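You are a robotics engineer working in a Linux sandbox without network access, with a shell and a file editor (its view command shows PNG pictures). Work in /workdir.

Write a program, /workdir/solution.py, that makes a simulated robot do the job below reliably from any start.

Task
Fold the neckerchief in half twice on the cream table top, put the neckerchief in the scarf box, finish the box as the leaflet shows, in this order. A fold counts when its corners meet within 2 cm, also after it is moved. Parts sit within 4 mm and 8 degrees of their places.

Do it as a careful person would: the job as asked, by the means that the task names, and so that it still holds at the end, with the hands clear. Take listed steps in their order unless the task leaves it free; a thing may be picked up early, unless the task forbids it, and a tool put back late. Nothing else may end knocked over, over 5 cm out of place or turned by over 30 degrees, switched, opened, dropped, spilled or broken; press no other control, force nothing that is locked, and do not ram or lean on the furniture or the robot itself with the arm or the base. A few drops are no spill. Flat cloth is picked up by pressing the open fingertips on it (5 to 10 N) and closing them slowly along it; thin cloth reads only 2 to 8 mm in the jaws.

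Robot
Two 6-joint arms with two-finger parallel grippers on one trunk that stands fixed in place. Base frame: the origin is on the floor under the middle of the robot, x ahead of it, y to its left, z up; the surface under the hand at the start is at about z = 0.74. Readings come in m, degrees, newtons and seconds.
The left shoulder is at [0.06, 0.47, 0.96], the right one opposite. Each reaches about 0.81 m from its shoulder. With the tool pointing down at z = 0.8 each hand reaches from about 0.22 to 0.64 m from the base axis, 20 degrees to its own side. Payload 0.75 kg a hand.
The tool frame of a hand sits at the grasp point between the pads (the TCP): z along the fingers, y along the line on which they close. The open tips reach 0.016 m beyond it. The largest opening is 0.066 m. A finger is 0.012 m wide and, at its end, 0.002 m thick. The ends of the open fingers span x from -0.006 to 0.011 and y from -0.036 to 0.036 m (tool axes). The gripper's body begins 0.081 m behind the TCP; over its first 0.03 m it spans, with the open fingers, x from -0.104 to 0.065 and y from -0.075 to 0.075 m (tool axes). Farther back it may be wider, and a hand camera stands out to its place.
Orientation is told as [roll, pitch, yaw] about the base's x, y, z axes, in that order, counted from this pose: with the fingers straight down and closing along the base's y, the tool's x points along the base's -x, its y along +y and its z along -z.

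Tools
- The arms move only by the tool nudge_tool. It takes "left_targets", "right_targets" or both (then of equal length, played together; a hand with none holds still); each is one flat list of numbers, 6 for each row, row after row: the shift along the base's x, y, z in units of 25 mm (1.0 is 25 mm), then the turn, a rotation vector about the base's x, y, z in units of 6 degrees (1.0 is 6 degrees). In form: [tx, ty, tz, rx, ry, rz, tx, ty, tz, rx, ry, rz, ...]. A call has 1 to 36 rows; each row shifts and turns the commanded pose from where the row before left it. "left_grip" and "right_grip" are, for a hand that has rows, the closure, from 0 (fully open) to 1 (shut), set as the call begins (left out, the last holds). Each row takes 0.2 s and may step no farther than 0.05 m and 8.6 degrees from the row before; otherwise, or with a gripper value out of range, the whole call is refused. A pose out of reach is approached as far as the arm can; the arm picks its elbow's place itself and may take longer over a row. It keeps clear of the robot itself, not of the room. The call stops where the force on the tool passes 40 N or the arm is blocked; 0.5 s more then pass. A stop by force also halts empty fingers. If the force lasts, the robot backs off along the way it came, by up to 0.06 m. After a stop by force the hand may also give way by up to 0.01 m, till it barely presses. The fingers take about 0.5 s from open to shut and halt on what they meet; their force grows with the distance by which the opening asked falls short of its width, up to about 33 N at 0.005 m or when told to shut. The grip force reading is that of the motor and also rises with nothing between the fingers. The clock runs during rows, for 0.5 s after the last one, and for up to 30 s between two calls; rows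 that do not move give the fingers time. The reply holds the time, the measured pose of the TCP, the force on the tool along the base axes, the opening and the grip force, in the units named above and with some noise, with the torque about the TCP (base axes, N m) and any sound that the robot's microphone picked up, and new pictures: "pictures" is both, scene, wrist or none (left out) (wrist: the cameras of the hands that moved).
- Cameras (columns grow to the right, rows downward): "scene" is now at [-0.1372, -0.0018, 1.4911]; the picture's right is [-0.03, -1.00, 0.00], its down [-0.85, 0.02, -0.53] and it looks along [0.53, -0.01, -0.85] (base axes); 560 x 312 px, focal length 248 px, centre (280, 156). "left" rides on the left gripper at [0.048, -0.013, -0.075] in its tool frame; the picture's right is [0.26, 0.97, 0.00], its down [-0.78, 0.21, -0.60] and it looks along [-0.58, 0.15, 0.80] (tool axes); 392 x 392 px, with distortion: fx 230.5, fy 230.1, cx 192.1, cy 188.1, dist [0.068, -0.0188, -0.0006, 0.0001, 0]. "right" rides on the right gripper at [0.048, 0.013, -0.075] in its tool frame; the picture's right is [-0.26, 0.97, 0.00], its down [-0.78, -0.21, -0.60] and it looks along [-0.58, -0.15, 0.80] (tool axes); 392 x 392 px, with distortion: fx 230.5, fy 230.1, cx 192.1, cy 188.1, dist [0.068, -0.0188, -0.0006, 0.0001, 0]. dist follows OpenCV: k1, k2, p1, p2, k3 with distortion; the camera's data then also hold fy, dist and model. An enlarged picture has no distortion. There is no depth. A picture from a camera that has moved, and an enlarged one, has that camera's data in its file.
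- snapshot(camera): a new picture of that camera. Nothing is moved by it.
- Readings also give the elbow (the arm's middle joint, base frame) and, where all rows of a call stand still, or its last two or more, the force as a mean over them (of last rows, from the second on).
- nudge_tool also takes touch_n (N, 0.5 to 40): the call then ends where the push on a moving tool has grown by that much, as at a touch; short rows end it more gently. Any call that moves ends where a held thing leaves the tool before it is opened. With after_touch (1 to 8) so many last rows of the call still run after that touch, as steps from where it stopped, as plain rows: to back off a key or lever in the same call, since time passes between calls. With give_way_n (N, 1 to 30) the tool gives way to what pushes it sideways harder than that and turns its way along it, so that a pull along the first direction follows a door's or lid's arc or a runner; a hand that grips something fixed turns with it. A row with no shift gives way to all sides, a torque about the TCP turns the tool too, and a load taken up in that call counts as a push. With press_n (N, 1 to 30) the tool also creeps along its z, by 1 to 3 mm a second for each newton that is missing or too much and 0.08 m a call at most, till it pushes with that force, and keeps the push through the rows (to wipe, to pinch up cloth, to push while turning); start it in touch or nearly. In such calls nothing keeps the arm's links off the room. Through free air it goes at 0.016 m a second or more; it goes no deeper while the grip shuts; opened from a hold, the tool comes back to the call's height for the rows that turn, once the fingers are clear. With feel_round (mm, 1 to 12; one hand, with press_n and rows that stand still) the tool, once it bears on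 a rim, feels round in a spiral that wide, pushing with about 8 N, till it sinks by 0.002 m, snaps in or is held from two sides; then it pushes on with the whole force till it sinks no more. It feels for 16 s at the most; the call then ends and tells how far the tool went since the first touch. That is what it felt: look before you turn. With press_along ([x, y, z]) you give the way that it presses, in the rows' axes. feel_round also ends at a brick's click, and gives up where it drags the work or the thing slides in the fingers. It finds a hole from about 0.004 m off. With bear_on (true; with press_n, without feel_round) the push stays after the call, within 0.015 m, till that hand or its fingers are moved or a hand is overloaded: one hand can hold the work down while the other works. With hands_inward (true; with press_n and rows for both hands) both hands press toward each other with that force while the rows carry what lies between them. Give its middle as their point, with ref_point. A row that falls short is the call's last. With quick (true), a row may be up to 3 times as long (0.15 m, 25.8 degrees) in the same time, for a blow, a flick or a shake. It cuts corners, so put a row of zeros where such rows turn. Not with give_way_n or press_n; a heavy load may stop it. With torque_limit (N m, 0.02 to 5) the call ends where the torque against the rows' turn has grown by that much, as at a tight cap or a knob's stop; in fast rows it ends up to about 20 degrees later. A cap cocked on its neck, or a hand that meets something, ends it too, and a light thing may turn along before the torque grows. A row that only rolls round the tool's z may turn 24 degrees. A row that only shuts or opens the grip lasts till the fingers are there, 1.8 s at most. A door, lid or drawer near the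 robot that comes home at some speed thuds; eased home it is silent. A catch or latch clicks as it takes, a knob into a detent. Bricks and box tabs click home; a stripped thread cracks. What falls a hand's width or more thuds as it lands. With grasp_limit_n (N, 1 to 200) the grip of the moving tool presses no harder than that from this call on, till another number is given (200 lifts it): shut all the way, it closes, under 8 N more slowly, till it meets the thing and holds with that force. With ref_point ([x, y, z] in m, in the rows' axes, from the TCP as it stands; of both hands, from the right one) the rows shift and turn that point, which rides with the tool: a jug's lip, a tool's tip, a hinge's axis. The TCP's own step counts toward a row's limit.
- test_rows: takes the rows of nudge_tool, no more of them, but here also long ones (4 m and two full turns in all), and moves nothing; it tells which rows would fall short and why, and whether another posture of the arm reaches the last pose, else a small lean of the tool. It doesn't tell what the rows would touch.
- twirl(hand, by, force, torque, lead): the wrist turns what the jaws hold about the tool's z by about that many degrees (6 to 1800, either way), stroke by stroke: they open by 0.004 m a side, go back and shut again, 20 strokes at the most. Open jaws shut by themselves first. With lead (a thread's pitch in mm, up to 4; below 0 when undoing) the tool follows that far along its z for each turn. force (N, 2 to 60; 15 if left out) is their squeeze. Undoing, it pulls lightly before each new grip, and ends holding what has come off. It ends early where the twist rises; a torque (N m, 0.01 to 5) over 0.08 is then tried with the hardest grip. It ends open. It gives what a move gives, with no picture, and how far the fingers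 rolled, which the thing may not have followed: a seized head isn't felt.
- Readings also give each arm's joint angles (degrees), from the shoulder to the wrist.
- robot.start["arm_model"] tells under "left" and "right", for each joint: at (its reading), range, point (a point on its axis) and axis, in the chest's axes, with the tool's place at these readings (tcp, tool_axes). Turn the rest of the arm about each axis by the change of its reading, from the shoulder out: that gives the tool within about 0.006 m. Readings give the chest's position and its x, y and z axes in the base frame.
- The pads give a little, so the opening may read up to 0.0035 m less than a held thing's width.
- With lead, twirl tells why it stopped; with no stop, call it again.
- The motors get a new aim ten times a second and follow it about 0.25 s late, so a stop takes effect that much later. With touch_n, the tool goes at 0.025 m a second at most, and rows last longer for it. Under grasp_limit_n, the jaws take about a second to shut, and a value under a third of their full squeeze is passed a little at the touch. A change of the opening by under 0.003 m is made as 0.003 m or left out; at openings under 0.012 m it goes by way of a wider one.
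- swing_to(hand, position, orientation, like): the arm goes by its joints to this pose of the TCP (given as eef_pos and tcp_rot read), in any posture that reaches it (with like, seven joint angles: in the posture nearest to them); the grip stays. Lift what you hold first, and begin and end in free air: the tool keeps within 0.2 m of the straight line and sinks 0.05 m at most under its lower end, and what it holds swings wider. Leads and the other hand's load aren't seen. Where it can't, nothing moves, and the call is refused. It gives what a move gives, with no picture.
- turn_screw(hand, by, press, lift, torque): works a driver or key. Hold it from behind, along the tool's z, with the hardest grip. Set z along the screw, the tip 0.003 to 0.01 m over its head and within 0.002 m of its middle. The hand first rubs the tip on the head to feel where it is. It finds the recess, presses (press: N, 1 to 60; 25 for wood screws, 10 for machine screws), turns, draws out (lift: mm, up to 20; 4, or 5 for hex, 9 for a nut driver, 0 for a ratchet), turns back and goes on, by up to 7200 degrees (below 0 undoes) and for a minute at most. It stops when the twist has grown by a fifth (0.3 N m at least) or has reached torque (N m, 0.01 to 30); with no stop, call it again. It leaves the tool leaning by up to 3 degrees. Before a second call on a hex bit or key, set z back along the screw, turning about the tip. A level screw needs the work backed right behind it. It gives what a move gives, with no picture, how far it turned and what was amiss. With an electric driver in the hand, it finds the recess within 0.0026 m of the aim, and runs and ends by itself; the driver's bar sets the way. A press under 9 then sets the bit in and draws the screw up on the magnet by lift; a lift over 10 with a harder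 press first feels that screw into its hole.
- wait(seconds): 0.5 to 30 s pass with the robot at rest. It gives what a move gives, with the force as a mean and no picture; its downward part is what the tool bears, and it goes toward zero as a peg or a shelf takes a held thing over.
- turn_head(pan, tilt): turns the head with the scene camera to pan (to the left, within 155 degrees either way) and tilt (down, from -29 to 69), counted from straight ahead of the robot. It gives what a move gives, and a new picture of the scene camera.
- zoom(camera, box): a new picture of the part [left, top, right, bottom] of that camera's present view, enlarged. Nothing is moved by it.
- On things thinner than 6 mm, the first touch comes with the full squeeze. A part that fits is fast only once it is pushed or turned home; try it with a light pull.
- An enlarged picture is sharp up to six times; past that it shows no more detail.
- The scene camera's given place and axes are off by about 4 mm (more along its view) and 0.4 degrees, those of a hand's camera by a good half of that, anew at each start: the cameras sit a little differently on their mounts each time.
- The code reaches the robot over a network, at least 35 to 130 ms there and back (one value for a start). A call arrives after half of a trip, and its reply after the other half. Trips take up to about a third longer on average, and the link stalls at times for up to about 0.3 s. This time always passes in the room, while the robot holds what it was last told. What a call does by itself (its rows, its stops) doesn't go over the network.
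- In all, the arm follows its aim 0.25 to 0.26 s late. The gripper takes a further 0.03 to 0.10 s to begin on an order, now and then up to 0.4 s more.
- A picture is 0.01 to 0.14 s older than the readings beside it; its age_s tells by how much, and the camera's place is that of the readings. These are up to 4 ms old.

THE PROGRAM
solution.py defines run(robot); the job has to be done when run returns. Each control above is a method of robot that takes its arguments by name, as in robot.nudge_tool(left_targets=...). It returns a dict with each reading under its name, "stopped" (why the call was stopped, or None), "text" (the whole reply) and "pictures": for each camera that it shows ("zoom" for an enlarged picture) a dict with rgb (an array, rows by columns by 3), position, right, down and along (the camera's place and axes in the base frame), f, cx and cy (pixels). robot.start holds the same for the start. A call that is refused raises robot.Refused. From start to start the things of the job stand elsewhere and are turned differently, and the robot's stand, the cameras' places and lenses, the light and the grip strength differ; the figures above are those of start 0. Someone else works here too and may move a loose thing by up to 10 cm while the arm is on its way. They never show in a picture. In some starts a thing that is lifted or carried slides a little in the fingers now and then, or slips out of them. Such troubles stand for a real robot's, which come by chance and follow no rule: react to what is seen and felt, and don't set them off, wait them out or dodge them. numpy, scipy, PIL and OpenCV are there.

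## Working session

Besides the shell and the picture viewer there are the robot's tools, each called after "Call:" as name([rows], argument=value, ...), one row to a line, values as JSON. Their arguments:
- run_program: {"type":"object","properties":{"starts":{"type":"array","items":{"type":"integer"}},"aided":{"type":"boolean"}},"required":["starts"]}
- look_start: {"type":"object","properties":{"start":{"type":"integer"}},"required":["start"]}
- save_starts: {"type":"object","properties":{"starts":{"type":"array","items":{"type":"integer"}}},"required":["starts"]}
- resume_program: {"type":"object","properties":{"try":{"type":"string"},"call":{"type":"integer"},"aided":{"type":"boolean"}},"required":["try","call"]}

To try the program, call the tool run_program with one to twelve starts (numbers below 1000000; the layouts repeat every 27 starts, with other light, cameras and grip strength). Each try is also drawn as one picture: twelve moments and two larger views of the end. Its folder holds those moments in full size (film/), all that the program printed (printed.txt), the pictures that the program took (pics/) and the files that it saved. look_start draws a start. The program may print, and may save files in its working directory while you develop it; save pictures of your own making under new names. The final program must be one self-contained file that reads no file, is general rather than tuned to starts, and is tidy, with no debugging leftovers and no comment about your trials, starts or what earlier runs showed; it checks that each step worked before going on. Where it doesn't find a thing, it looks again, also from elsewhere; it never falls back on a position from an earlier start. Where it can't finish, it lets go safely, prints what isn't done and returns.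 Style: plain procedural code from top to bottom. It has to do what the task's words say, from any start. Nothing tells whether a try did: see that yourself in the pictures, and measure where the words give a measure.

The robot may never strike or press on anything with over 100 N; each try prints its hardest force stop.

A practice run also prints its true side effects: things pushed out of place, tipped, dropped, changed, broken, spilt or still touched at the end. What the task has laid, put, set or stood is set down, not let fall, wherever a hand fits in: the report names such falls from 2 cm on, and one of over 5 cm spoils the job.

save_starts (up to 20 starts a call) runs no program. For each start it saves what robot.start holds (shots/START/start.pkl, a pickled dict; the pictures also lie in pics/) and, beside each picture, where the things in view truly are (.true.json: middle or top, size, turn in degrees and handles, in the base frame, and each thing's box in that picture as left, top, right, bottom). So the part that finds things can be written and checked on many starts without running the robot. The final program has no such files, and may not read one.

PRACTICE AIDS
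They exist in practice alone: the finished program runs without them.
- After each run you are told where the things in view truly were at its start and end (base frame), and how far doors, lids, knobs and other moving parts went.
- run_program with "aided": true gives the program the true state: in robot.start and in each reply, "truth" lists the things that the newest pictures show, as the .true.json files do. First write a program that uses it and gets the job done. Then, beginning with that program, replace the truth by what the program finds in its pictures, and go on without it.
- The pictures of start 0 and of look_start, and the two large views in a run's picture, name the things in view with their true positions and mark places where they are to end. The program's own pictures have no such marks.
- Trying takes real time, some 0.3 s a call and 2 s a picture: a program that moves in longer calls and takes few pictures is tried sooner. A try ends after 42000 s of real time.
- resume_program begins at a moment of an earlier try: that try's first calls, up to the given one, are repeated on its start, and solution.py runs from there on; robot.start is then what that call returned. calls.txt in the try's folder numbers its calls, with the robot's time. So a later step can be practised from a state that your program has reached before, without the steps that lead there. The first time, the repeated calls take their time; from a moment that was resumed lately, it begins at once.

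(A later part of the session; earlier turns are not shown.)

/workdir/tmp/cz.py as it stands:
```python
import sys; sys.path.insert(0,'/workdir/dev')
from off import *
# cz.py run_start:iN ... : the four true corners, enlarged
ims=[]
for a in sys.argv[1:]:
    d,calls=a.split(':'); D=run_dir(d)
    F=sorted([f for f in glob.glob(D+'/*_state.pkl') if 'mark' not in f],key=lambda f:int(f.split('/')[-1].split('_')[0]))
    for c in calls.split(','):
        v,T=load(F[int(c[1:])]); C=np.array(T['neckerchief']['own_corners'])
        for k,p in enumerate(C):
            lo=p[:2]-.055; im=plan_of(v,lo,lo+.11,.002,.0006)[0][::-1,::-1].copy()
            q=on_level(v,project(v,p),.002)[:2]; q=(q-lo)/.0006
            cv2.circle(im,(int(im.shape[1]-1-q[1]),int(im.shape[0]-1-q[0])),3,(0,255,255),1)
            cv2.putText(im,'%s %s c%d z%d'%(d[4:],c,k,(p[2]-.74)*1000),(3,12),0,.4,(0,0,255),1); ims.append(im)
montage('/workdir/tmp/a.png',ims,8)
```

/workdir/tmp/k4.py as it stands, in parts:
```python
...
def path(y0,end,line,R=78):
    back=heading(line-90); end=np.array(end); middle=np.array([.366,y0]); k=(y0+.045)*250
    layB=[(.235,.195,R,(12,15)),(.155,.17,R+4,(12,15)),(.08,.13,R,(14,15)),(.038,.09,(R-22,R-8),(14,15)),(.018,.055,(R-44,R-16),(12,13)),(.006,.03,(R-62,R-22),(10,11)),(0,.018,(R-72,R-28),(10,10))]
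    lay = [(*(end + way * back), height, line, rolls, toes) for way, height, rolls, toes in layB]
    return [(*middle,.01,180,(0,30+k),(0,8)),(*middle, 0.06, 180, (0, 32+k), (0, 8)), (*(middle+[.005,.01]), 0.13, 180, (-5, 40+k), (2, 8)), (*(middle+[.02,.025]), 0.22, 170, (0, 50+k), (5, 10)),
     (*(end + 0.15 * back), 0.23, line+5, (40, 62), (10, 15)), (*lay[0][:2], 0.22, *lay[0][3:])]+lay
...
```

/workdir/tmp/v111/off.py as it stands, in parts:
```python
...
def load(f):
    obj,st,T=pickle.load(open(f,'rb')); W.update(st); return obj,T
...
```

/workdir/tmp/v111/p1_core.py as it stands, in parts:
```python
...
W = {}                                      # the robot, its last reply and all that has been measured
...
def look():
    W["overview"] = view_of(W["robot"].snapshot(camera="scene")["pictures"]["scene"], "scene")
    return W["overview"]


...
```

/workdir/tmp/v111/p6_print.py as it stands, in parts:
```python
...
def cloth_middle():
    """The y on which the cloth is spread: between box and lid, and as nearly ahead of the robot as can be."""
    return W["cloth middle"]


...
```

```bash
cd /workdir; for s in 0 2 8 9 11 20 23; do echo "== $s"; grep -E "STEP first_fold|hangA \[|laidA \[|STATE \[|hangB \[|laidB \[|drawn \[|STEP second|STEP box|BOXED \[|quick" runs/111_start$s/log.txt | awk '/STEP first_fold/{p=1; print prev} {prev=$0} p' | head -14 | cut -c1-150; done
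```

```text
== 0
856 #448 STATE [ 0.253 -0.17   0.741  0.25   0.177  0.741  0.629  0.193  0.741  0.622 -0.19   0.76 ] 0.94
856 #448 STEP first_fold
895 #470 hangA [ 0.607 -0.244  0.747  0.596  0.143  0.745  0.598  0.146  0.765  0.624 -0.238  0.771] 0.14
895 #471 quick rows 8 took 2.20 cpu 0.02
900 #473 laidA [ 0.444 -0.237  0.741  0.417  0.159  0.741  0.405  0.159  0.741  0.427 -0.224  0.76 ] 0.48
913 #482 STATE [ 0.444 -0.238  0.741  0.418  0.159  0.741  0.407  0.159  0.741  0.427 -0.224  0.761] 0.5
913 #482 STEP second_fold
961 #523 drawn [ 0.475 -0.206  0.741  0.435  0.149  0.741  0.426  0.15   0.741  0.457 -0.196  0.76 ] 0.49
1016 #564 hangB [0.627 0.031 0.77  0.633 0.051 0.775 0.63  0.058 0.778 0.577 0.038 0.765] 0.08
1016 #565 quick rows 10 took 3.00 cpu 0.02
1019 #566 laidB [ 0.577 -0.007  0.741  0.571  0.005  0.741  0.567  0.007  0.743  0.508  0.023  0.741] 0.25
1027 #570 hangB [0.617 0.041 0.762 0.624 0.061 0.765 0.618 0.069 0.769 0.56  0.061 0.767] 0.08
1027 #571 quick rows 10 took 2.90 cpu 0.02
1030 #572 laidB [ 0.578 -0.007  0.741  0.574  0.007  0.741  0.568  0.009  0.744  0.511  0.026  0.741] 0.25
== 2
359 #208 STATE [ 0.634  0.26   0.741  0.246  0.257  0.741  0.241 -0.09   0.741  0.62  -0.123  0.75 ] 0.97
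359 #208 STEP first_fold
398 #230 hangA [ 0.608  0.248  0.764  0.602  0.242  0.749  0.607 -0.144  0.745  0.615 -0.14   0.767] 0.1
398 #231 quick rows 8 took 2.20 cpu 0.03
402 #233 laidA [ 0.428  0.244  0.747  0.438  0.243  0.741  0.441 -0.154  0.742  0.425 -0.145  0.752] 0.49
411 #242 STATE [ 0.428  0.244  0.747  0.438  0.243  0.741  0.442 -0.154  0.743  0.426 -0.145  0.752] 0.52
411 #242 STEP second_fold
436 #256 drawn [ 0.445  0.23   0.747  0.455  0.226  0.741  0.465 -0.129  0.743  0.448 -0.122  0.752] 0.49
468 #273 hangB [0.594 0.146 0.78  0.592 0.146 0.779 0.566 0.126 0.766 0.546 0.138 0.757] 0.07
468 #274 quick rows 10 took 3.50 cpu 0.03
472 #275 laidB [0.531 0.068 0.743 0.529 0.068 0.741 0.535 0.078 0.741 0.5   0.096 0.74 ] 0.24
481 #279 hangB [0.571 0.18  0.746 0.567 0.18  0.745 0.544 0.156 0.741 0.515 0.174 0.741] 0.08
481 #280 quick rows 10 took 3.40 cpu 0.02
484 #281 laidB [0.53  0.045 0.743 0.527 0.046 0.741 0.535 0.055 0.741 0.502 0.076 0.74 ] 0.23
== 8
914 #447 STATE [ 0.24  -0.183  0.741  0.248  0.165  0.741  0.624  0.202  0.742  0.611 -0.169  0.756] 0.95
914 #447 STEP first_fold
948 #462 hangA [ 0.608 -0.244  0.745  0.603  0.142  0.75   0.604  0.151  0.767  0.625 -0.226  0.777] 0.13
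948 #463 quick rows 8 took 2.40 cpu 0.02
952 #465 laidA [ 0.442 -0.247  0.741  0.441  0.147  0.741  0.428  0.153  0.746  0.413 -0.222  0.758] 0.5
961 #474 STATE [ 0.442 -0.247  0.741  0.441  0.147  0.741  0.428  0.153  0.746  0.414 -0.223  0.758] 0.51
961 #474 STEP second_fold
996 #498 drawn [ 0.467 -0.222  0.741  0.46   0.132  0.741  0.45   0.136  0.745  0.437 -0.202  0.758] 0.49
1029 #515 hangB [0.617 0.029 0.772 0.64  0.05  0.791 0.655 0.047 0.802 0.597 0.04  0.784] 0.08
1029 #516 quick rows 10 took 3.10 cpu 0.02
1032 #517 laidB [ 0.572 -0.015  0.741  0.56  -0.022  0.742  0.564 -0.031  0.748  0.537 -0.009  0.741] 0.24
1041 #521 hangB [0.611 0.038 0.762 0.627 0.057 0.781 0.644 0.051 0.79  0.59  0.054 0.777] 0.08
1041 #522 quick rows 10 took 3.00 cpu 0.02
1044 #523 laidB [ 0.572 -0.006  0.741  0.56  -0.005  0.742  0.564 -0.022  0.747  0.533  0.003  0.741] 0.25
== 9
384 #215 STATE [ 0.245  0.186  0.743  0.239 -0.183  0.741  0.628 -0.211  0.741  0.63   0.178  0.742] 0.97
384 #215 STEP first_fold
423 #237 hangA [ 0.605  0.157  0.75   0.607 -0.229  0.748  0.603 -0.241  0.764  0.632  0.142  0.775] 0.12
423 #238 quick rows 8 took 2.50 cpu 0.02
428 #240 laidA [ 0.44   0.159  0.741  0.439 -0.239  0.742  0.428 -0.244  0.741  0.425  0.149  0.746] 0.49
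437 #249 STATE [ 0.44   0.159  0.741  0.439 -0.239  0.742  0.429 -0.244  0.741  0.426  0.149  0.747] 0.51
437 #249 STEP second_fold
462 #263 drawn [ 0.462  0.141  0.741  0.469 -0.212  0.741  0.46  -0.22   0.741  0.447  0.135  0.747] 0.49
506 #289 hangB [0.672 0.083 0.795 0.638 0.048 0.779 0.639 0.045 0.775 0.667 0.091 0.809] 0.08
506 #290 quick rows 10 took 3.00 cpu 0.03
509 #291 laidB [ 0.56  -0.006  0.741  0.555  0.     0.741  0.554 -0.004  0.741  0.548 -0.01   0.747] 0.23
518 #295 hangB [0.66  0.091 0.78  0.622 0.058 0.762 0.624 0.055 0.76  0.654 0.099 0.792] 0.1
518 #296 quick rows 10 took 3.10 cpu 0.02
521 #297 laidB [ 0.559 -0.014  0.741  0.557 -0.011  0.741  0.556 -0.016  0.741  0.547 -0.015  0.747] 0.23
== 11
375 #229 STATE [ 0.618  0.233  0.741  0.243  0.163  0.741  0.241 -0.173  0.741  0.628 -0.15   0.741] 0.96
375 #229 STEP first_fold
411 #244 hangA [ 0.614  0.198  0.765  0.611  0.181  0.749  0.606 -0.194  0.748  0.604 -0.188  0.768] 0.11
411 #245 quick rows 8 took 2.20 cpu 0.02
415 #247 laidA [ 0.429  0.195  0.742  0.44   0.19   0.741  0.44  -0.206  0.741  0.425 -0.193  0.744] 0.48
424 #256 STATE [ 0.428  0.195  0.742  0.44   0.19   0.741  0.44  -0.206  0.741  0.425 -0.192  0.744] 0.51
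424 #256 STEP second_fold
455 #277 drawn [ 0.444  0.181  0.742  0.454  0.175  0.741  0.463 -0.179  0.741  0.446 -0.169  0.744] 0.49
487 #294 hangB [0.627 0.076 0.802 0.622 0.087 0.793 0.599 0.064 0.777 0.589 0.073 0.778] 0.08
487 #295 quick rows 10 took 3.20 cpu 0.02
491 #296 laidB [0.545 0.018 0.742 0.541 0.032 0.742 0.549 0.032 0.741 0.531 0.037 0.74 ] 0.24
499 #300 hangB [0.613 0.101 0.771 0.607 0.111 0.766 0.584 0.083 0.751 0.571 0.094 0.753] 0.08
499 #301 quick rows 10 took 3.00 cpu 0.02
502 #302 laidB [ 0.543 -0.005  0.741  0.54   0.005  0.742  0.555  0.007  0.741  0.538  0.021  0.741] 0.24
== 20
881 #482 STATE [ 0.628  0.262  0.741  0.253  0.265  0.741  0.235 -0.106  0.742  0.615 -0.126  0.755] 0.96
881 #482 STEP first_fold
914 #497 hangA [ 0.615  0.24   0.771  0.597  0.238  0.754  0.608 -0.146  0.748  0.633 -0.136  0.773] 0.14
914 #498 quick rows 8 took 2.40 cpu 0.03
918 #500 laidA [ 0.425  0.244  0.742  0.438  0.242  0.745  0.44  -0.154  0.741  0.425 -0.145  0.757] 0.49
927 #509 STATE [ 0.425  0.244  0.742  0.438  0.242  0.745  0.44  -0.154  0.741  0.425 -0.145  0.757] 0.51
927 #509 STEP second_fold
962 #533 drawn [ 0.448  0.229  0.743  0.455  0.23   0.743  0.475 -0.121  0.741  0.461 -0.115  0.757] 0.48
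995 #550 hangB [0.624 0.179 0.804 0.598 0.153 0.787 0.59  0.136 0.769 0.557 0.122 0.78 ] 0.09
995 #551 quick rows 10 took 3.40 cpu 0.03
998 #552 laidB [0.525 0.068 0.743 0.525 0.077 0.744 0.526 0.081 0.741 0.49  0.075 0.741] 0.24
1007 #556 hangB [0.598 0.181 0.776 0.583 0.175 0.758 0.559 0.152 0.743 0.531 0.152 0.759] 0.08
1007 #557 quick rows 10 took 3.40 cpu 0.03
1010 #558 laidB [0.521 0.037 0.744 0.523 0.048 0.746 0.528 0.057 0.741 0.491 0.052 0.741] 0.23
== 23
396 #224 STATE [ 0.214  0.163  0.742  0.596  0.203  0.741  0.64  -0.181  0.741  0.258 -0.19   0.741] 0.97
396 #224 STEP first_fold
429 #239 hangA [ 0.588  0.151  0.754  0.606  0.148  0.772  0.608 -0.24   0.764  0.6   -0.234  0.751] 0.14
429 #240 quick rows 8 took 2.30 cpu 0.03
433 #242 laidA [ 0.438  0.15   0.741  0.426  0.147  0.743  0.432 -0.245  0.744  0.439 -0.242  0.741] 0.49
442 #251 STATE [ 0.439  0.149  0.741  0.427  0.146  0.743  0.434 -0.244  0.745  0.441 -0.242  0.741] 0.51
442 #251 STEP second_fold
466 #265 drawn [ 0.474  0.12   0.741  0.463  0.117  0.743  0.463 -0.218  0.744  0.47  -0.21   0.741] 0.47
498 #282 hangB [0.621 0.04  0.774 0.633 0.043 0.795 0.616 0.016 0.774 0.623 0.025 0.78 ] 0.07
498 #283 quick rows 10 took 3.00 cpu 0.02
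501 #284 laidB [ 0.558 -0.002  0.743  0.548 -0.016  0.743  0.564 -0.017  0.741  0.56  -0.019  0.747] 0.24
510 #288 hangB [0.621 0.058 0.768 0.629 0.058 0.787 0.633 0.045 0.766 0.633 0.051 0.772] 0.07
510 #289 quick rows 10 took 2.90 cpu 0.02
513 #290 laidB [ 0.558  0.002  0.743  0.549 -0.009  0.744  0.565 -0.015  0.741  0.561 -0.014  0.748] 0.24
```

```bash
cd /workdir; python3 tmp/cz.py 111_0:i8 111_1:i1 111_2:i1,i4 111_8:i7 111_9:i1 111_11:i1 111_20:i5 111_23:i1 2>&1 | tail -3
```

```text
(no output)
```

View /workdir/tmp/a.png

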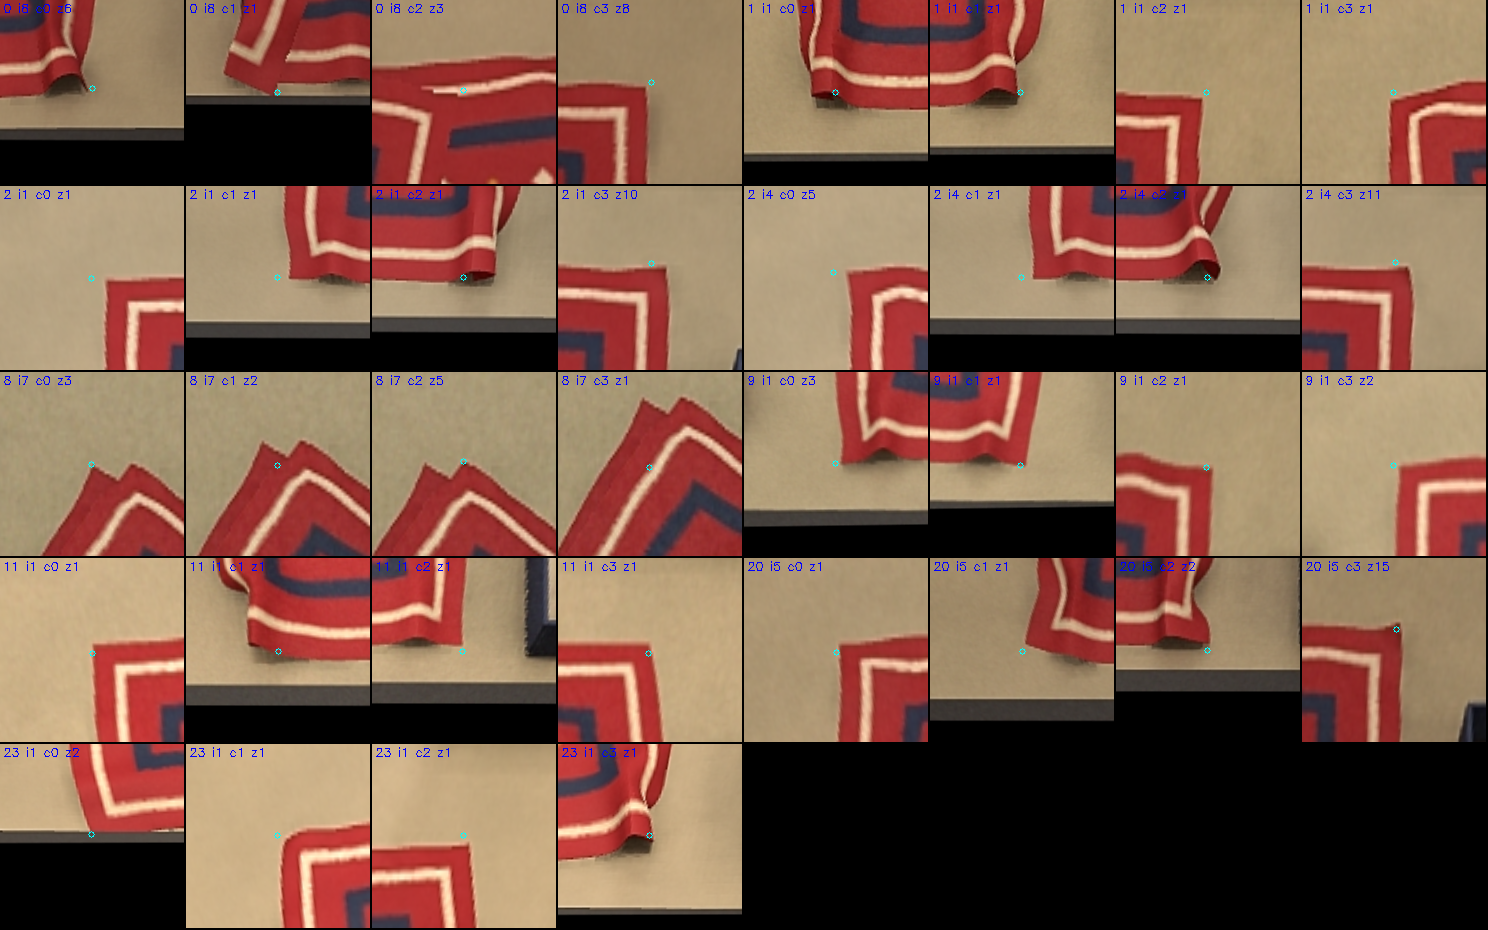

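```bash
cd /workdir; cat > tmp/hist.py <<'EOF'
import sys,re,numpy as np
for a in sys.argv[1:]:
    r,s=a.split('_'); print('==',a); 
    for l in open('/workdir/runs/%s_start%s/log.txt'%(r,s)):
        p=l.split()
        if len(p)<4: continue
        if p[2] in('STATE','TRAILED','LAID','hang0','hang1') and p[3]!='MEET':
            c=np.array([float(x) for x in l.split('[')[1].split(']')[0].split()]).reshape(4,3)
            print(p[1],p[2][:5],' '.join('%3.0f,%3.0f,%3.0f|'%(x*100,y*100,(z-.741)*1000) for x,y,z in c))
        elif p[2]=='HOLD': print('    ',' '.join(p[3:]))
        elif p[2]=='STEP' and p[3]=='first_fold': break
EOF
python3 tmp/hist.py 111_2 111_9 111_11; python3 tmp/hist.py 111_20 | tail -14
```

```text
== 111_2
#130 STATE  42, 14,  0|  34,  5,  0|  33, -7,  0|  51, 11,  1|
     right corner [ 0.351 -0.054] -20 0 cost 0.9 twist -52
#147 TRAIL  24, -6,  9|  45,-10,  0|  60,-20,252|  50,-13,  0|
     left [ 0.323 -0.057] -72 0 cost 2.6 twist -1
#161 hang0  18, 28,403|  12,  7,164|  17,-14,422|  18, 13,212|
#164 TRAIL  57, 30,  7|  32,  4,  3|  58,-15, 43|  38, 11,  0|
     left corner [0.346 0.03 ] 49 0 cost 0.2 twist 44
#196 hang1  64, 26, 50|  64, 23,389|  65, -6,384|  63,-12, 65|
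#199 LAID  63, 26,  0|  25, 22, 14|  24, -9, 11|  62,-12,  9|
#208 STATE  63, 26,  0|  25, 26,  0|  24, -9,  0|  62,-12,  9|
== 111_9
#134 STATE  38,  6,  3|  36, -5,  0|  41,-23,  0|  48,  1,  0|
     right [ 0.447 -0.201] 118 0 cost 4.5 twist 12
#150 TRAIL  32,  7,  0|  43,-13,  2|  61,-20,242|  55,-10,  0|
#154 TRAIL  33,  6,  0|  43,-12,  1|  59,-21,239|  55,-11,  0|
     left corner [0.344 0.024] 6 0 cost 0.5 twist 46
#168 hang0  18, 22,448|  16,  3,170|  17,-22,419|  19, -3,178|
#171 TRAIL  58, 24, 54|  32,  2,  0|  58,-24, 33|  44, -2,  0|
     right corner [0.348 0.029] -46 0 cost 0.2 twist -44
#203 hang1  65, 14,385|  66,-14,388|  65,-21, 61|  69, 16, 50|
#206 LAID  24, 16, 28|  25,-15, 16|  63,-21,  0|  63, 18,  1|
#215 STATE  24, 19,  2|  24,-18,  0|  63,-21,  0|  63, 18,  1|
== 111_11
#137 STATE  37, 13,  0|  35,  0,  0|  41,-17,  0|  48, 10,  0|
     right corner [ 0.42 -0.133] 22 0 cost 0.7 twist -51
#154 TRAIL  26, -0,  0|  51,-10,  0|  60,-21,257|  44,-11,  0|
     left [ 0.295 -0.038] 29 0 cost 5.2 twist -0
#169 hang0  18, 23,427|  18,  4,205|  16,-20,432|  16,  6,179|
#172 TRAIL  58, 25, 36|  37,  4,  1|  57,-21, 46|  34,  5,  0|
     left corner [0.399 0.026] 40 0 cost 0.2 twist 43
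#204 hang1  65, 24, 67|  65, 15,393|  66,-11,388|  66,-14, 49|
#207 LAID  63, 23,  0|  25, 17, 16|  24,-13, 16|  61,-16,  0|
#209 hang1  66, 23, 47|  65, 15,376|  65,-11,373|  66,-15, 30|
#212 LAID  62, 23,  0|  25, 16, 19|  24,-14, 18|  63,-15,  0|
#229 STATE  62, 23,  0|  24, 16,  0|  24,-17,  0|  63,-15,  0|
#393 hang1  64, 21,376|  65, 21, 62|  60,-12, 78|  65, -6,387|
#396 LAID  25, 22, 12|  62, 20, 12|  55,-14,  0|  26, -7, 14|
#398 hang1  63, 21,374|  65, 21, 59|  59,-11, 73|  66, -6,382|
#401 LAID  25, 21, 16|  62, 20, 11|  54,-14,  0|  26, -7,  5|
#410 STATE  25, 25,  0|  62, 20, 11|  54,-14,  0|  24, -7,  0|
     left corner [0.271 0.22 ] -9 0 cost 0.3 twist 40
#427 TRAIL  60, 21,261|  51, 16,  0|  29,  3,  6|  49, 14,  4|
     right corner [0.323 0.055] -26 0 cost 0.2 twist -45
#442 hang0  16, 28,441|  19,  6,191|  17,-13,444|  18,  2,259|
#445 TRAIL  57, 29, 58|  35,  9,  0|  58,-15, 44|  43,  4,  0|
     left corner [0.383 0.072] 37 0 cost 0.2 twist 42
#470 hang1  67, 27, 81|  64, 22,388|  64, -6,391|  66,-10, 72|
#473 LAID  63, 26,  0|  25, 23, 16|  24, -8, 11|  62,-13, 14|
#482 STATE  63, 26,  0|  25, 26,  0|  24,-11,  1|  62,-13, 14|
```

```bash
cd /workdir; cat tmp/tr.py; python3 tmp/tr.py 4 0.9 111_2:130-210 111_9:130-220 111_20:410-490 111_11:130-230
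```

```text
import sys; sys.path.insert(0,'/workdir/dev')
from off import *
# tr.py cols scale run_start[:from-to] ... : heap, trail and state views in order, with numbered true corners and holds
ims=[]
for a in sys.argv[3:]:
    d,_,rng=a.partition(':'); D=run_dir(d); lo,hi=map(int,rng.split('-')) if rng else (0,9999); num=lambda f:int(f.split('/')[-1].split('_')[0])
    F=sorted([f for k in('state','trail') for f in glob.glob(D+'/*_%s.pkl'%k) if 'mark' not in f],key=num); tipsF=sorted(glob.glob(D+'/*_tip.pkl'),key=num)
    for i,f in enumerate(F):
        if not lo<=num(f)<=hi: continue
        v,T=load(f); y=cloth_middle(); plan=cloth_plan(v,np.array([.2,y-.27]),np.array([.68,y+.27])); sc=float(sys.argv[2])
        im=draw_corners(v,plan,find_corners(plan,.6),None,sc); c=.0015/sc
        def px(p): q=(np.asarray(p)[:2]-plan['low'])/c; return (int(im.shape[1]-1-q[1]),int(im.shape[0]-1-q[0]))
        if 'neckerchief' in T:
            for k,p in enumerate(T['neckerchief']['own_corners']):
                q=px(on_level(v,project(v,np.array(p)),.002)); cv2.circle(im,q,2,(0,255,255),1); cv2.putText(im,str(k),(q[0]+3,q[1]+10),0,.4,(0,255,255),1)
        for t in tipsF:
            if num(f)<=num(t)<(num(F[i+1]) if i+1<len(F) else 9999): cv2.circle(im,px(pickle.load(open(t,'rb'))[0][2][0]),5,(255,0,255),2)
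        cv2.putText(im,'%s %s'%(d,f.split('/')[-1][:-4]),(3,14),0,.45,(0,0,255),1); ims.append(im)
montage('/workdir/tmp/a.png',ims,int(sys.argv[1]))
```

View /workdir/tmp/a.png

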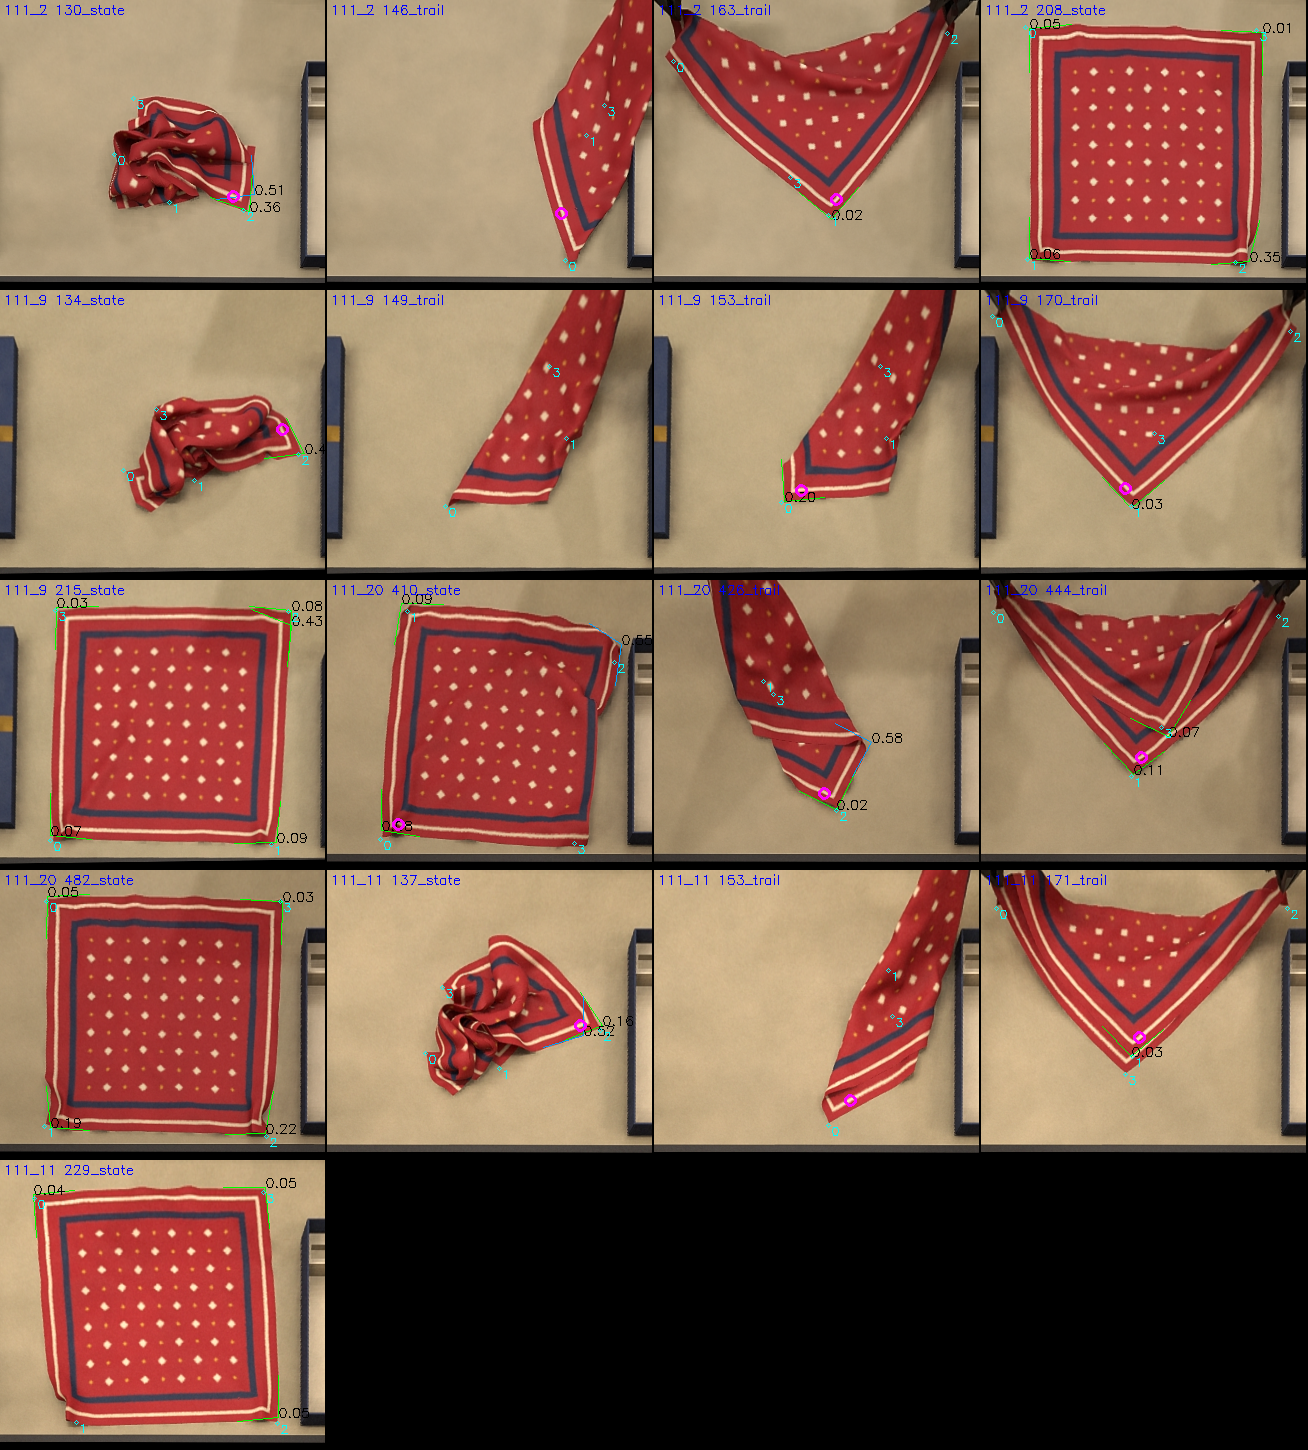

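```bash
cd /workdir; ls runs/111_start11/film; grep -n -A28 "STEP box_square" runs/111_start11/log.txt | cut -c1-170 | head -40; grep -A16 "STEP box_square" runs/111_start9/log.txt | cut -c1-170;  grep -A16 "STEP box_square" runs/111_start23/log.txt | cut -c1-170
```

```text
00_0s.png
01_135s.png
02_363s.png
03_455s.png
04_547s.png
05_669s.png
06_707s.png
07_809s.png
08_928s.png
09_952s.png
10_1013s.png
11_1017s.png
194:544 #327 STEP box_square
195-560 #337 down [array([-0.172,  2.265,  6.068])]
196-561 #338 scoop [ 0.345 -0.017] 14.336011825660204 -15.663988174339796 45 [-1.111  1.235 -2.487]
197-566 #339 slid [-10.433   8.397  -2.081]
198-570 #340 scooped 0.0028
199-571 #341 raised 0.0028
200-571 #341 draw 21 63.23169241401374
201-591 #352 MARK look 352
202-591 #353 STEP fetch_cloth
203-603 #361 down [array([ 0.365, -1.075,  2.615])]
204-606 #363 pressed [array([ 1.169, -1.316,  6.086])]
205-612 #364 pinched [('right', 0.0024)]
206-613 #365 lifted [0.0024]
207-619 #366 haul [array([ 8.,  3., -1.])] [0.0024]
208-622 #367 haul [array([-7., -2.,  0.])] [0.0024]
209-632 #374 MARK look 374
210-632 #375 NODES 0 0
211-632 #376 STATE [ 0.444  0.037  0.741  0.412  0.026  0.768  0.401  0.019  0.741  0.421 -0.033  0.74 ] 0.16
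212-632 #376 STATE MEET [(30, 2, 1), (43, 1, 0)] max 74
213-632 #376 STEP spread_from_heap
214-648 #384 down [array([-0.943, -1.797,  1.295])]
215-652 #386 pressed [array([1.85 , 1.253, 5.147])]
216-658 #387 stuck [0.0128]
217-659 #388 pinched [('right', 0.0128)]
218-661 #389 lifted [0.012]
219-669 #395 MARK look 395
220-669 #396 NODES 0 0
221-669 #397 STATE [ 0.404  0.044  0.749  0.392  0.018  0.773  0.405  0.023  0.741  0.419 -0.035  0.74 ] 0.17
222-669 #397 STATE MEET [(22, 2, 0), (35, 2, 1)] max 81
563 #322 STEP box_square
578 #332 down [array([-1.176,  1.137,  2.971])]
580 #333 scoop [ 0.352 -0.072] 16.439174262213072 6.439174262213072 45 [-0.971  0.574 -1.593]
584 #334 slid [-0.974  1.408 -1.426]
589 #335 scooped 0.0032
590 #336 raised 0.003
590 #336 draw 21 63.461749707887996
598 #339 IN BOX [12.698 -3.13 ] 7 0.20752136752136752 [-21.749 -22.219] 2.4958773314258735
610 #347 MARK look 347
610 #348 IN BOX [ 8.105 15.445] 8 0.25199211045364894 [-7.074 -0.62 ] -1.3526879848554074
610 #349 BOXED [ 0.467 -0.286  0.747  0.47  -0.279  0.746  0.475 -0.276  0.745  0.458 -0.292  0.75 ] 0.26
610 #349 BOXED MEET [(6, 2, 1), (8, 1, 0)] max 24
610 #349 DONE fold_into_box
610 #349 MARK gifts 349
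610 #352 seated? scent bottle [-32.006 -21.177  -3.281] 5.1691591299021615
610 #352 GIFT scent bottle forward_gift
610 #356 gift_in scent bottle scene (array([ 0.437,  0.577, 91.946]), 0.0, '', '0.72')
553 #315 STEP box_square
568 #325 down [array([-0.215,  0.085,  3.021])]
569 #326 scoop [ 0.357 -0.06 ] 14.86747194959082 14.86747194959082 45 [-0.008  1.84  -0.167]
573 #327 slid [-5.127  2.747  0.098]
578 #328 scooped 0.0037
579 #329 raised 0.0034
579 #329 draw 22 62.128737222016326
588 #332 IN BOX [ 4.253 -3.56 ] 7 0.21362261669953977 [-11.132 -14.358] 5.883058766709581
599 #340 MARK look 340
599 #341 IN BOX [3.675 6.701] 9 0.256646942800789 [-3.007 -1.327] 4.415823168989192
599 #342 BOXED [ 0.442 -0.277  0.748  0.444 -0.284  0.748  0.451 -0.281  0.745  0.452 -0.28   0.75 ] 0.26
599 #342 BOXED MEET [(5, 3, 2), (7, 1, 0)] max 11
599 #342 DONE fold_into_box
599 #342 MARK gifts 342
599 #345 GIFT scent bottle forward_gift
599 #349 gift_in scent bottle scene (array([ 0.714,  0.419, 41.214]), 0.0, '', '0.35')
599 #349 pack scent bottle [ 0.714  0.419 41.214] None inf
```

View /workdir/runs/111_start23/film.png

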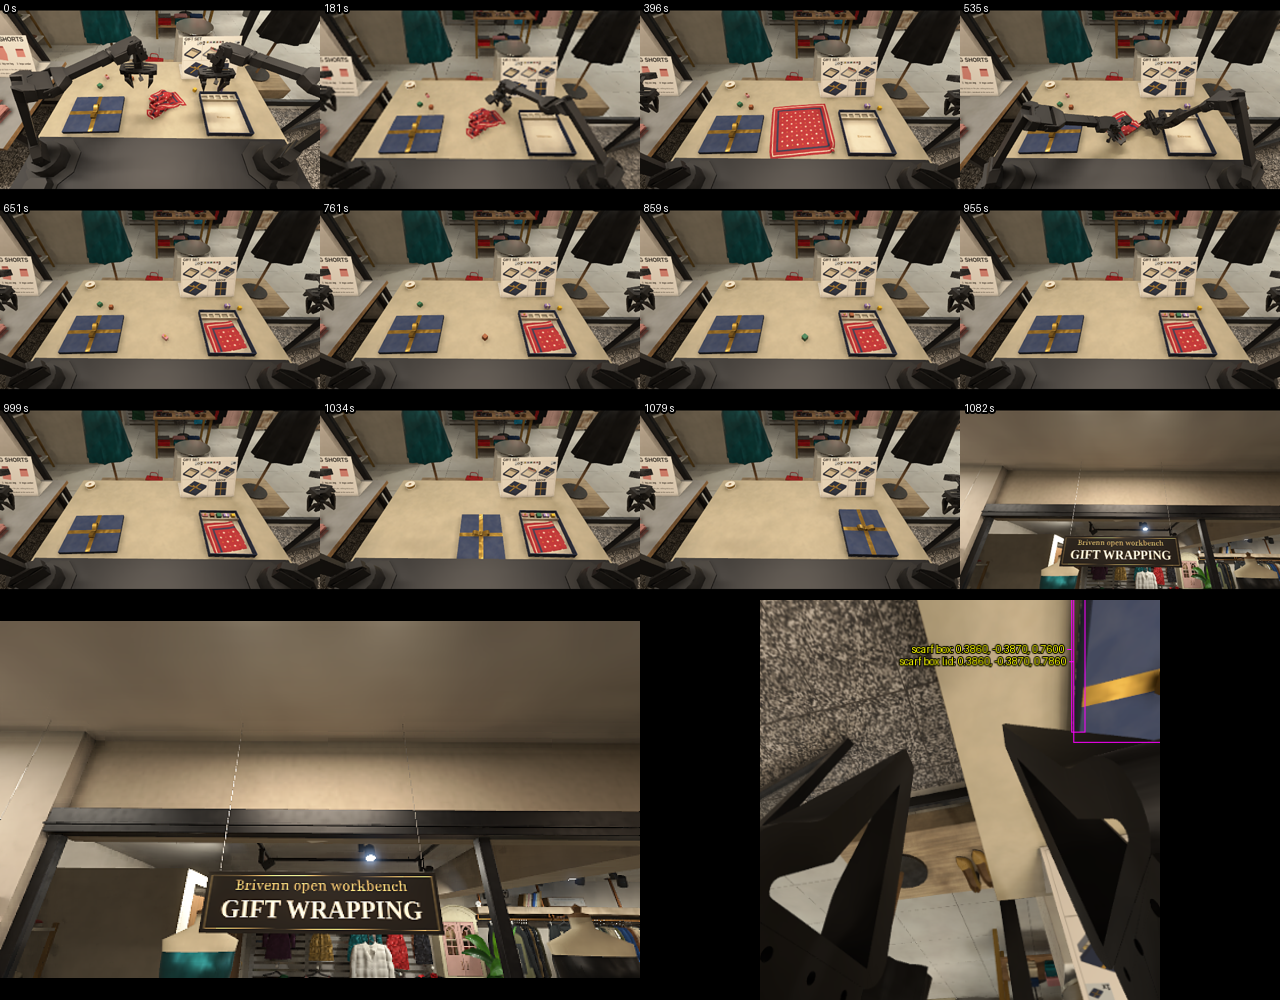

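```bash
cd /workdir; sed -n '338,353p' runs/111_start11/calls.txt | cut -c1-200; ls runs/111_start11 | head -80 | tr '\n' ' '; python3 - <<'EOF'
import sys; sys.path.insert(0,'/workdir/dev')
from off import *
for d in sorted(glob.glob('/workdir/runs/111_start*')):
    f=sorted(glob.glob(d+'/mark_*look.pkl'))[0]; st,n=pickle.load(open(f,'rb')); W.update(st)
    print(d[-9:], 'near %.3f'%W['near'], 'box',W['box'],'mid %.3f'%cloth_middle(),'fold',W['fold line'],'lid',W['lid'])
EOF
grep -n "def cloth_middle" -A12 dev/*.py | head -40; grep -n '"fold line"\]\s*=' dev/*.py; grep -n '"near"\]\s*=' -B8 dev/*.py
```

```text
338 561.4 s nudge_tool
339 565.6 s nudge_tool
340 570.0 s nudge_tool
341 571.0 s nudge_tool
342 573.2 s nudge_tool
343 579.5 s nudge_tool
344 579.5 s zoom
345 581.8 s nudge_tool
346 584.2 s nudge_tool
347 586.0 s nudge_tool
348 587.0 s nudge_tool
349 591.0 s nudge_tool
350 591.0 s snapshot
351 591.6 s zoom
352 591.8 s zoom
353 591.9 s zoom
137_state.pkl 137_tip.pkl 138_close_right.pkl 153_trail.pkl 154_tip.pkl 155_close_left.pkl 171_trail.pkl 174_tip.pkl 175_close_left.pkl 206_laid.pkl 211_laid.pkl 229_state.pkl 230_close_left.pkl 230_close_right.pkl 256_state.pkl 257_close_right.pkl 274_step.pkl 276_drawn.pkl 280_close_left.pkl 297_laidB.pkl 303_laidB.pkl 309_laidB.pkl 315_laidB.pkl 327_state.pkl 344_boxed.pkl 353_boxed.pkl 376_state.pkl 397_state.pkl 397_tip.pkl 398_close_right.pkl 420_state.pkl 420_tip.pkl 421_close_right.pkl 436_trail.pkl 440_trail.pkl 441_tip.pkl 442_close_left.pkl 458_trail.pkl 461_tip.pkl 462_close_right.pkl 466_trail.pkl 467_tip.pkl 468_close_right.pkl 483_trail.pkl 486_tip.pkl 487_close_left.pkl 518_laid.pkl 523_laid.pkl 528_laid.pkl 538_state.pkl 561_state.pkl 561_x.pkl calls.txt film film.png log.txt mark_135_look.pkl mark_166_PC.pkl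 mark_227_look.pkl mark_244_hangA.pkl mark_254_look.pkl mark_290_heldB.pkl mark_294_hangB.pkl mark_296_laidB.pkl mark_300_hangB.pkl mark_302_laidB.pkl mark_306_hangB.pkl mark_308_laidB.pkl mark_312_hangB.pkl mark_314_laidB.pkl mark_325_look.pkl mark_352_look.pkl mark_374_look.pkl mark_395_look.pkl mark_418_look.pkl mark_453_PC.pkl mark_479_PC.pkl mark_536_look.pkl mark_559_look.pkl pics 11_start0 near 0.216 box [ 0.388 -0.382  0.011] mid 0.000 fold -0.045 lid [ 0.407  0.462 -4.474]
11_start1 near 0.216 box [ 0.388 -0.384  0.159] mid 0.000 fold -0.045 lid [ 0.375  0.412 -4.699]
1_start11 near 0.224 box [ 0.393 -0.335 -0.163] mid 0.019 fold -0.005812714735035258 lid [0.4   0.453 3.446]
1_start18 near 0.216 box [ 0.385 -0.389 -0.15 ] mid -0.005 fold -0.045 lid [ 0.43   0.389 87.529]
11_start2 near 0.220 box [ 0.388 -0.291 -0.322] mid 0.064 fold 0.03875102575723743 lid [0.412 0.482 0.024]
1_start20 near 0.224 box [ 0.394 -0.286 -0.171] mid 0.068 fold 0.04344571299946653 lid [  0.426   0.564 -75.395]
1_start22 near 0.220 box [ 0.39  -0.388 -0.122] mid -0.055 fold -0.058776953815308126 lid [ 0.412  0.32  86.889]
1_start23 near 0.216 box [ 0.384 -0.387 -0.262] mid 0.000 fold -0.045 lid [  0.374   0.405 -88.341]
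11_start5 near 0.216 box [ 0.389 -0.433  0.131] mid -0.089 fold -0.075 lid [  0.386   0.311 -78.896]
11_start6 near 0.216 box [ 0.383 -0.484  0.911] mid -0.051 fold -0.05107987005864181 lid [  0.362   0.356 -81.152]
11_start8 near 0.220 box [ 0.387 -0.384 -0.2  ] mid 0.000 fold -0.045 lid [ 0.419  0.438 61.606]
11_start9 near 0.220 box [ 0.388 -0.388 -0.06 ] mid 0.000 fold -0.045 lid [ 0.426  0.373 -0.896]
dev/p6_print.py:167:def cloth_middle():
dev/p6_print.py-168-    """The y on which the cloth is spread: between box and lid, and as nearly ahead of the robot as can be."""
dev/p6_print.py-169-    return W["cloth middle"]
dev/p6_print.py-170-
dev/p6_print.py-171-
dev/p6_print.py-172-def see_cloth():
dev/p6_print.py-173-    """The plan of the table's middle, from the head camera."""
dev/p6_print.py-174-    low, high = np.array([0.2, cloth_middle() - 0.3]), np.array([0.68, cloth_middle() + 0.3])
dev/p6_print.py-175-    view = look_at([above((x, y), 0.0) for x in (low[0] + 0.02, high[0]) for y in (low[1], high[1])], 0.0)
dev/p6_print.py-176-    plan = cloth_plan(view, low, high)
dev/p6_print.py-177-    plan["view"] = view  # DEV
dev/p6_print.py-178-    return plan
dev/p6_print.py-179-
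dev/p2_calib.py:170:    W["fold line"] = float(max(np.clip(free[1], -0.075, -0.045), free[0] - 0.025))
dev/p2_calib.py-167-    W["middle"] = W["box"][1] + 0.385
dev/p2_calib.py-168-    free = carton_corners("box", W["box"])[:, 1].max() + 0.23, carton_corners("lid", W["lid"])[:, 1].min() - 0.23
dev/p2_calib.py-169-    W["cloth middle"] = float(np.clip(0.0, *free) if free[0] < free[1] else np.mean(free))
dev/p2_calib.py-170-    W["fold line"] = float(max(np.clip(free[1], -0.075, -0.045), free[0] - 0.025))
dev/p2_calib.py-171-    W["cloth high"] = 0.05
dev/p2_calib.py-172-    view = look()
dev/p2_calib.py-173-    red, blue, light = colour(view, plan_of(view, (0.2, W["middle"] - 0.2), (0.3, W["middle"] + 0.3), 0.0, 0.004)[0])
dev/p2_calib.py-174-    cream = ((np.hypot(red, blue) < 0.12) & (light > -0.4)).mean(1) > 0.3
dev/p2_calib.py:175:    W["near"] = 0.2 + 0.004 * int(np.flatnonzero(np.r_[True, ~cream[:-5]]).max())
```

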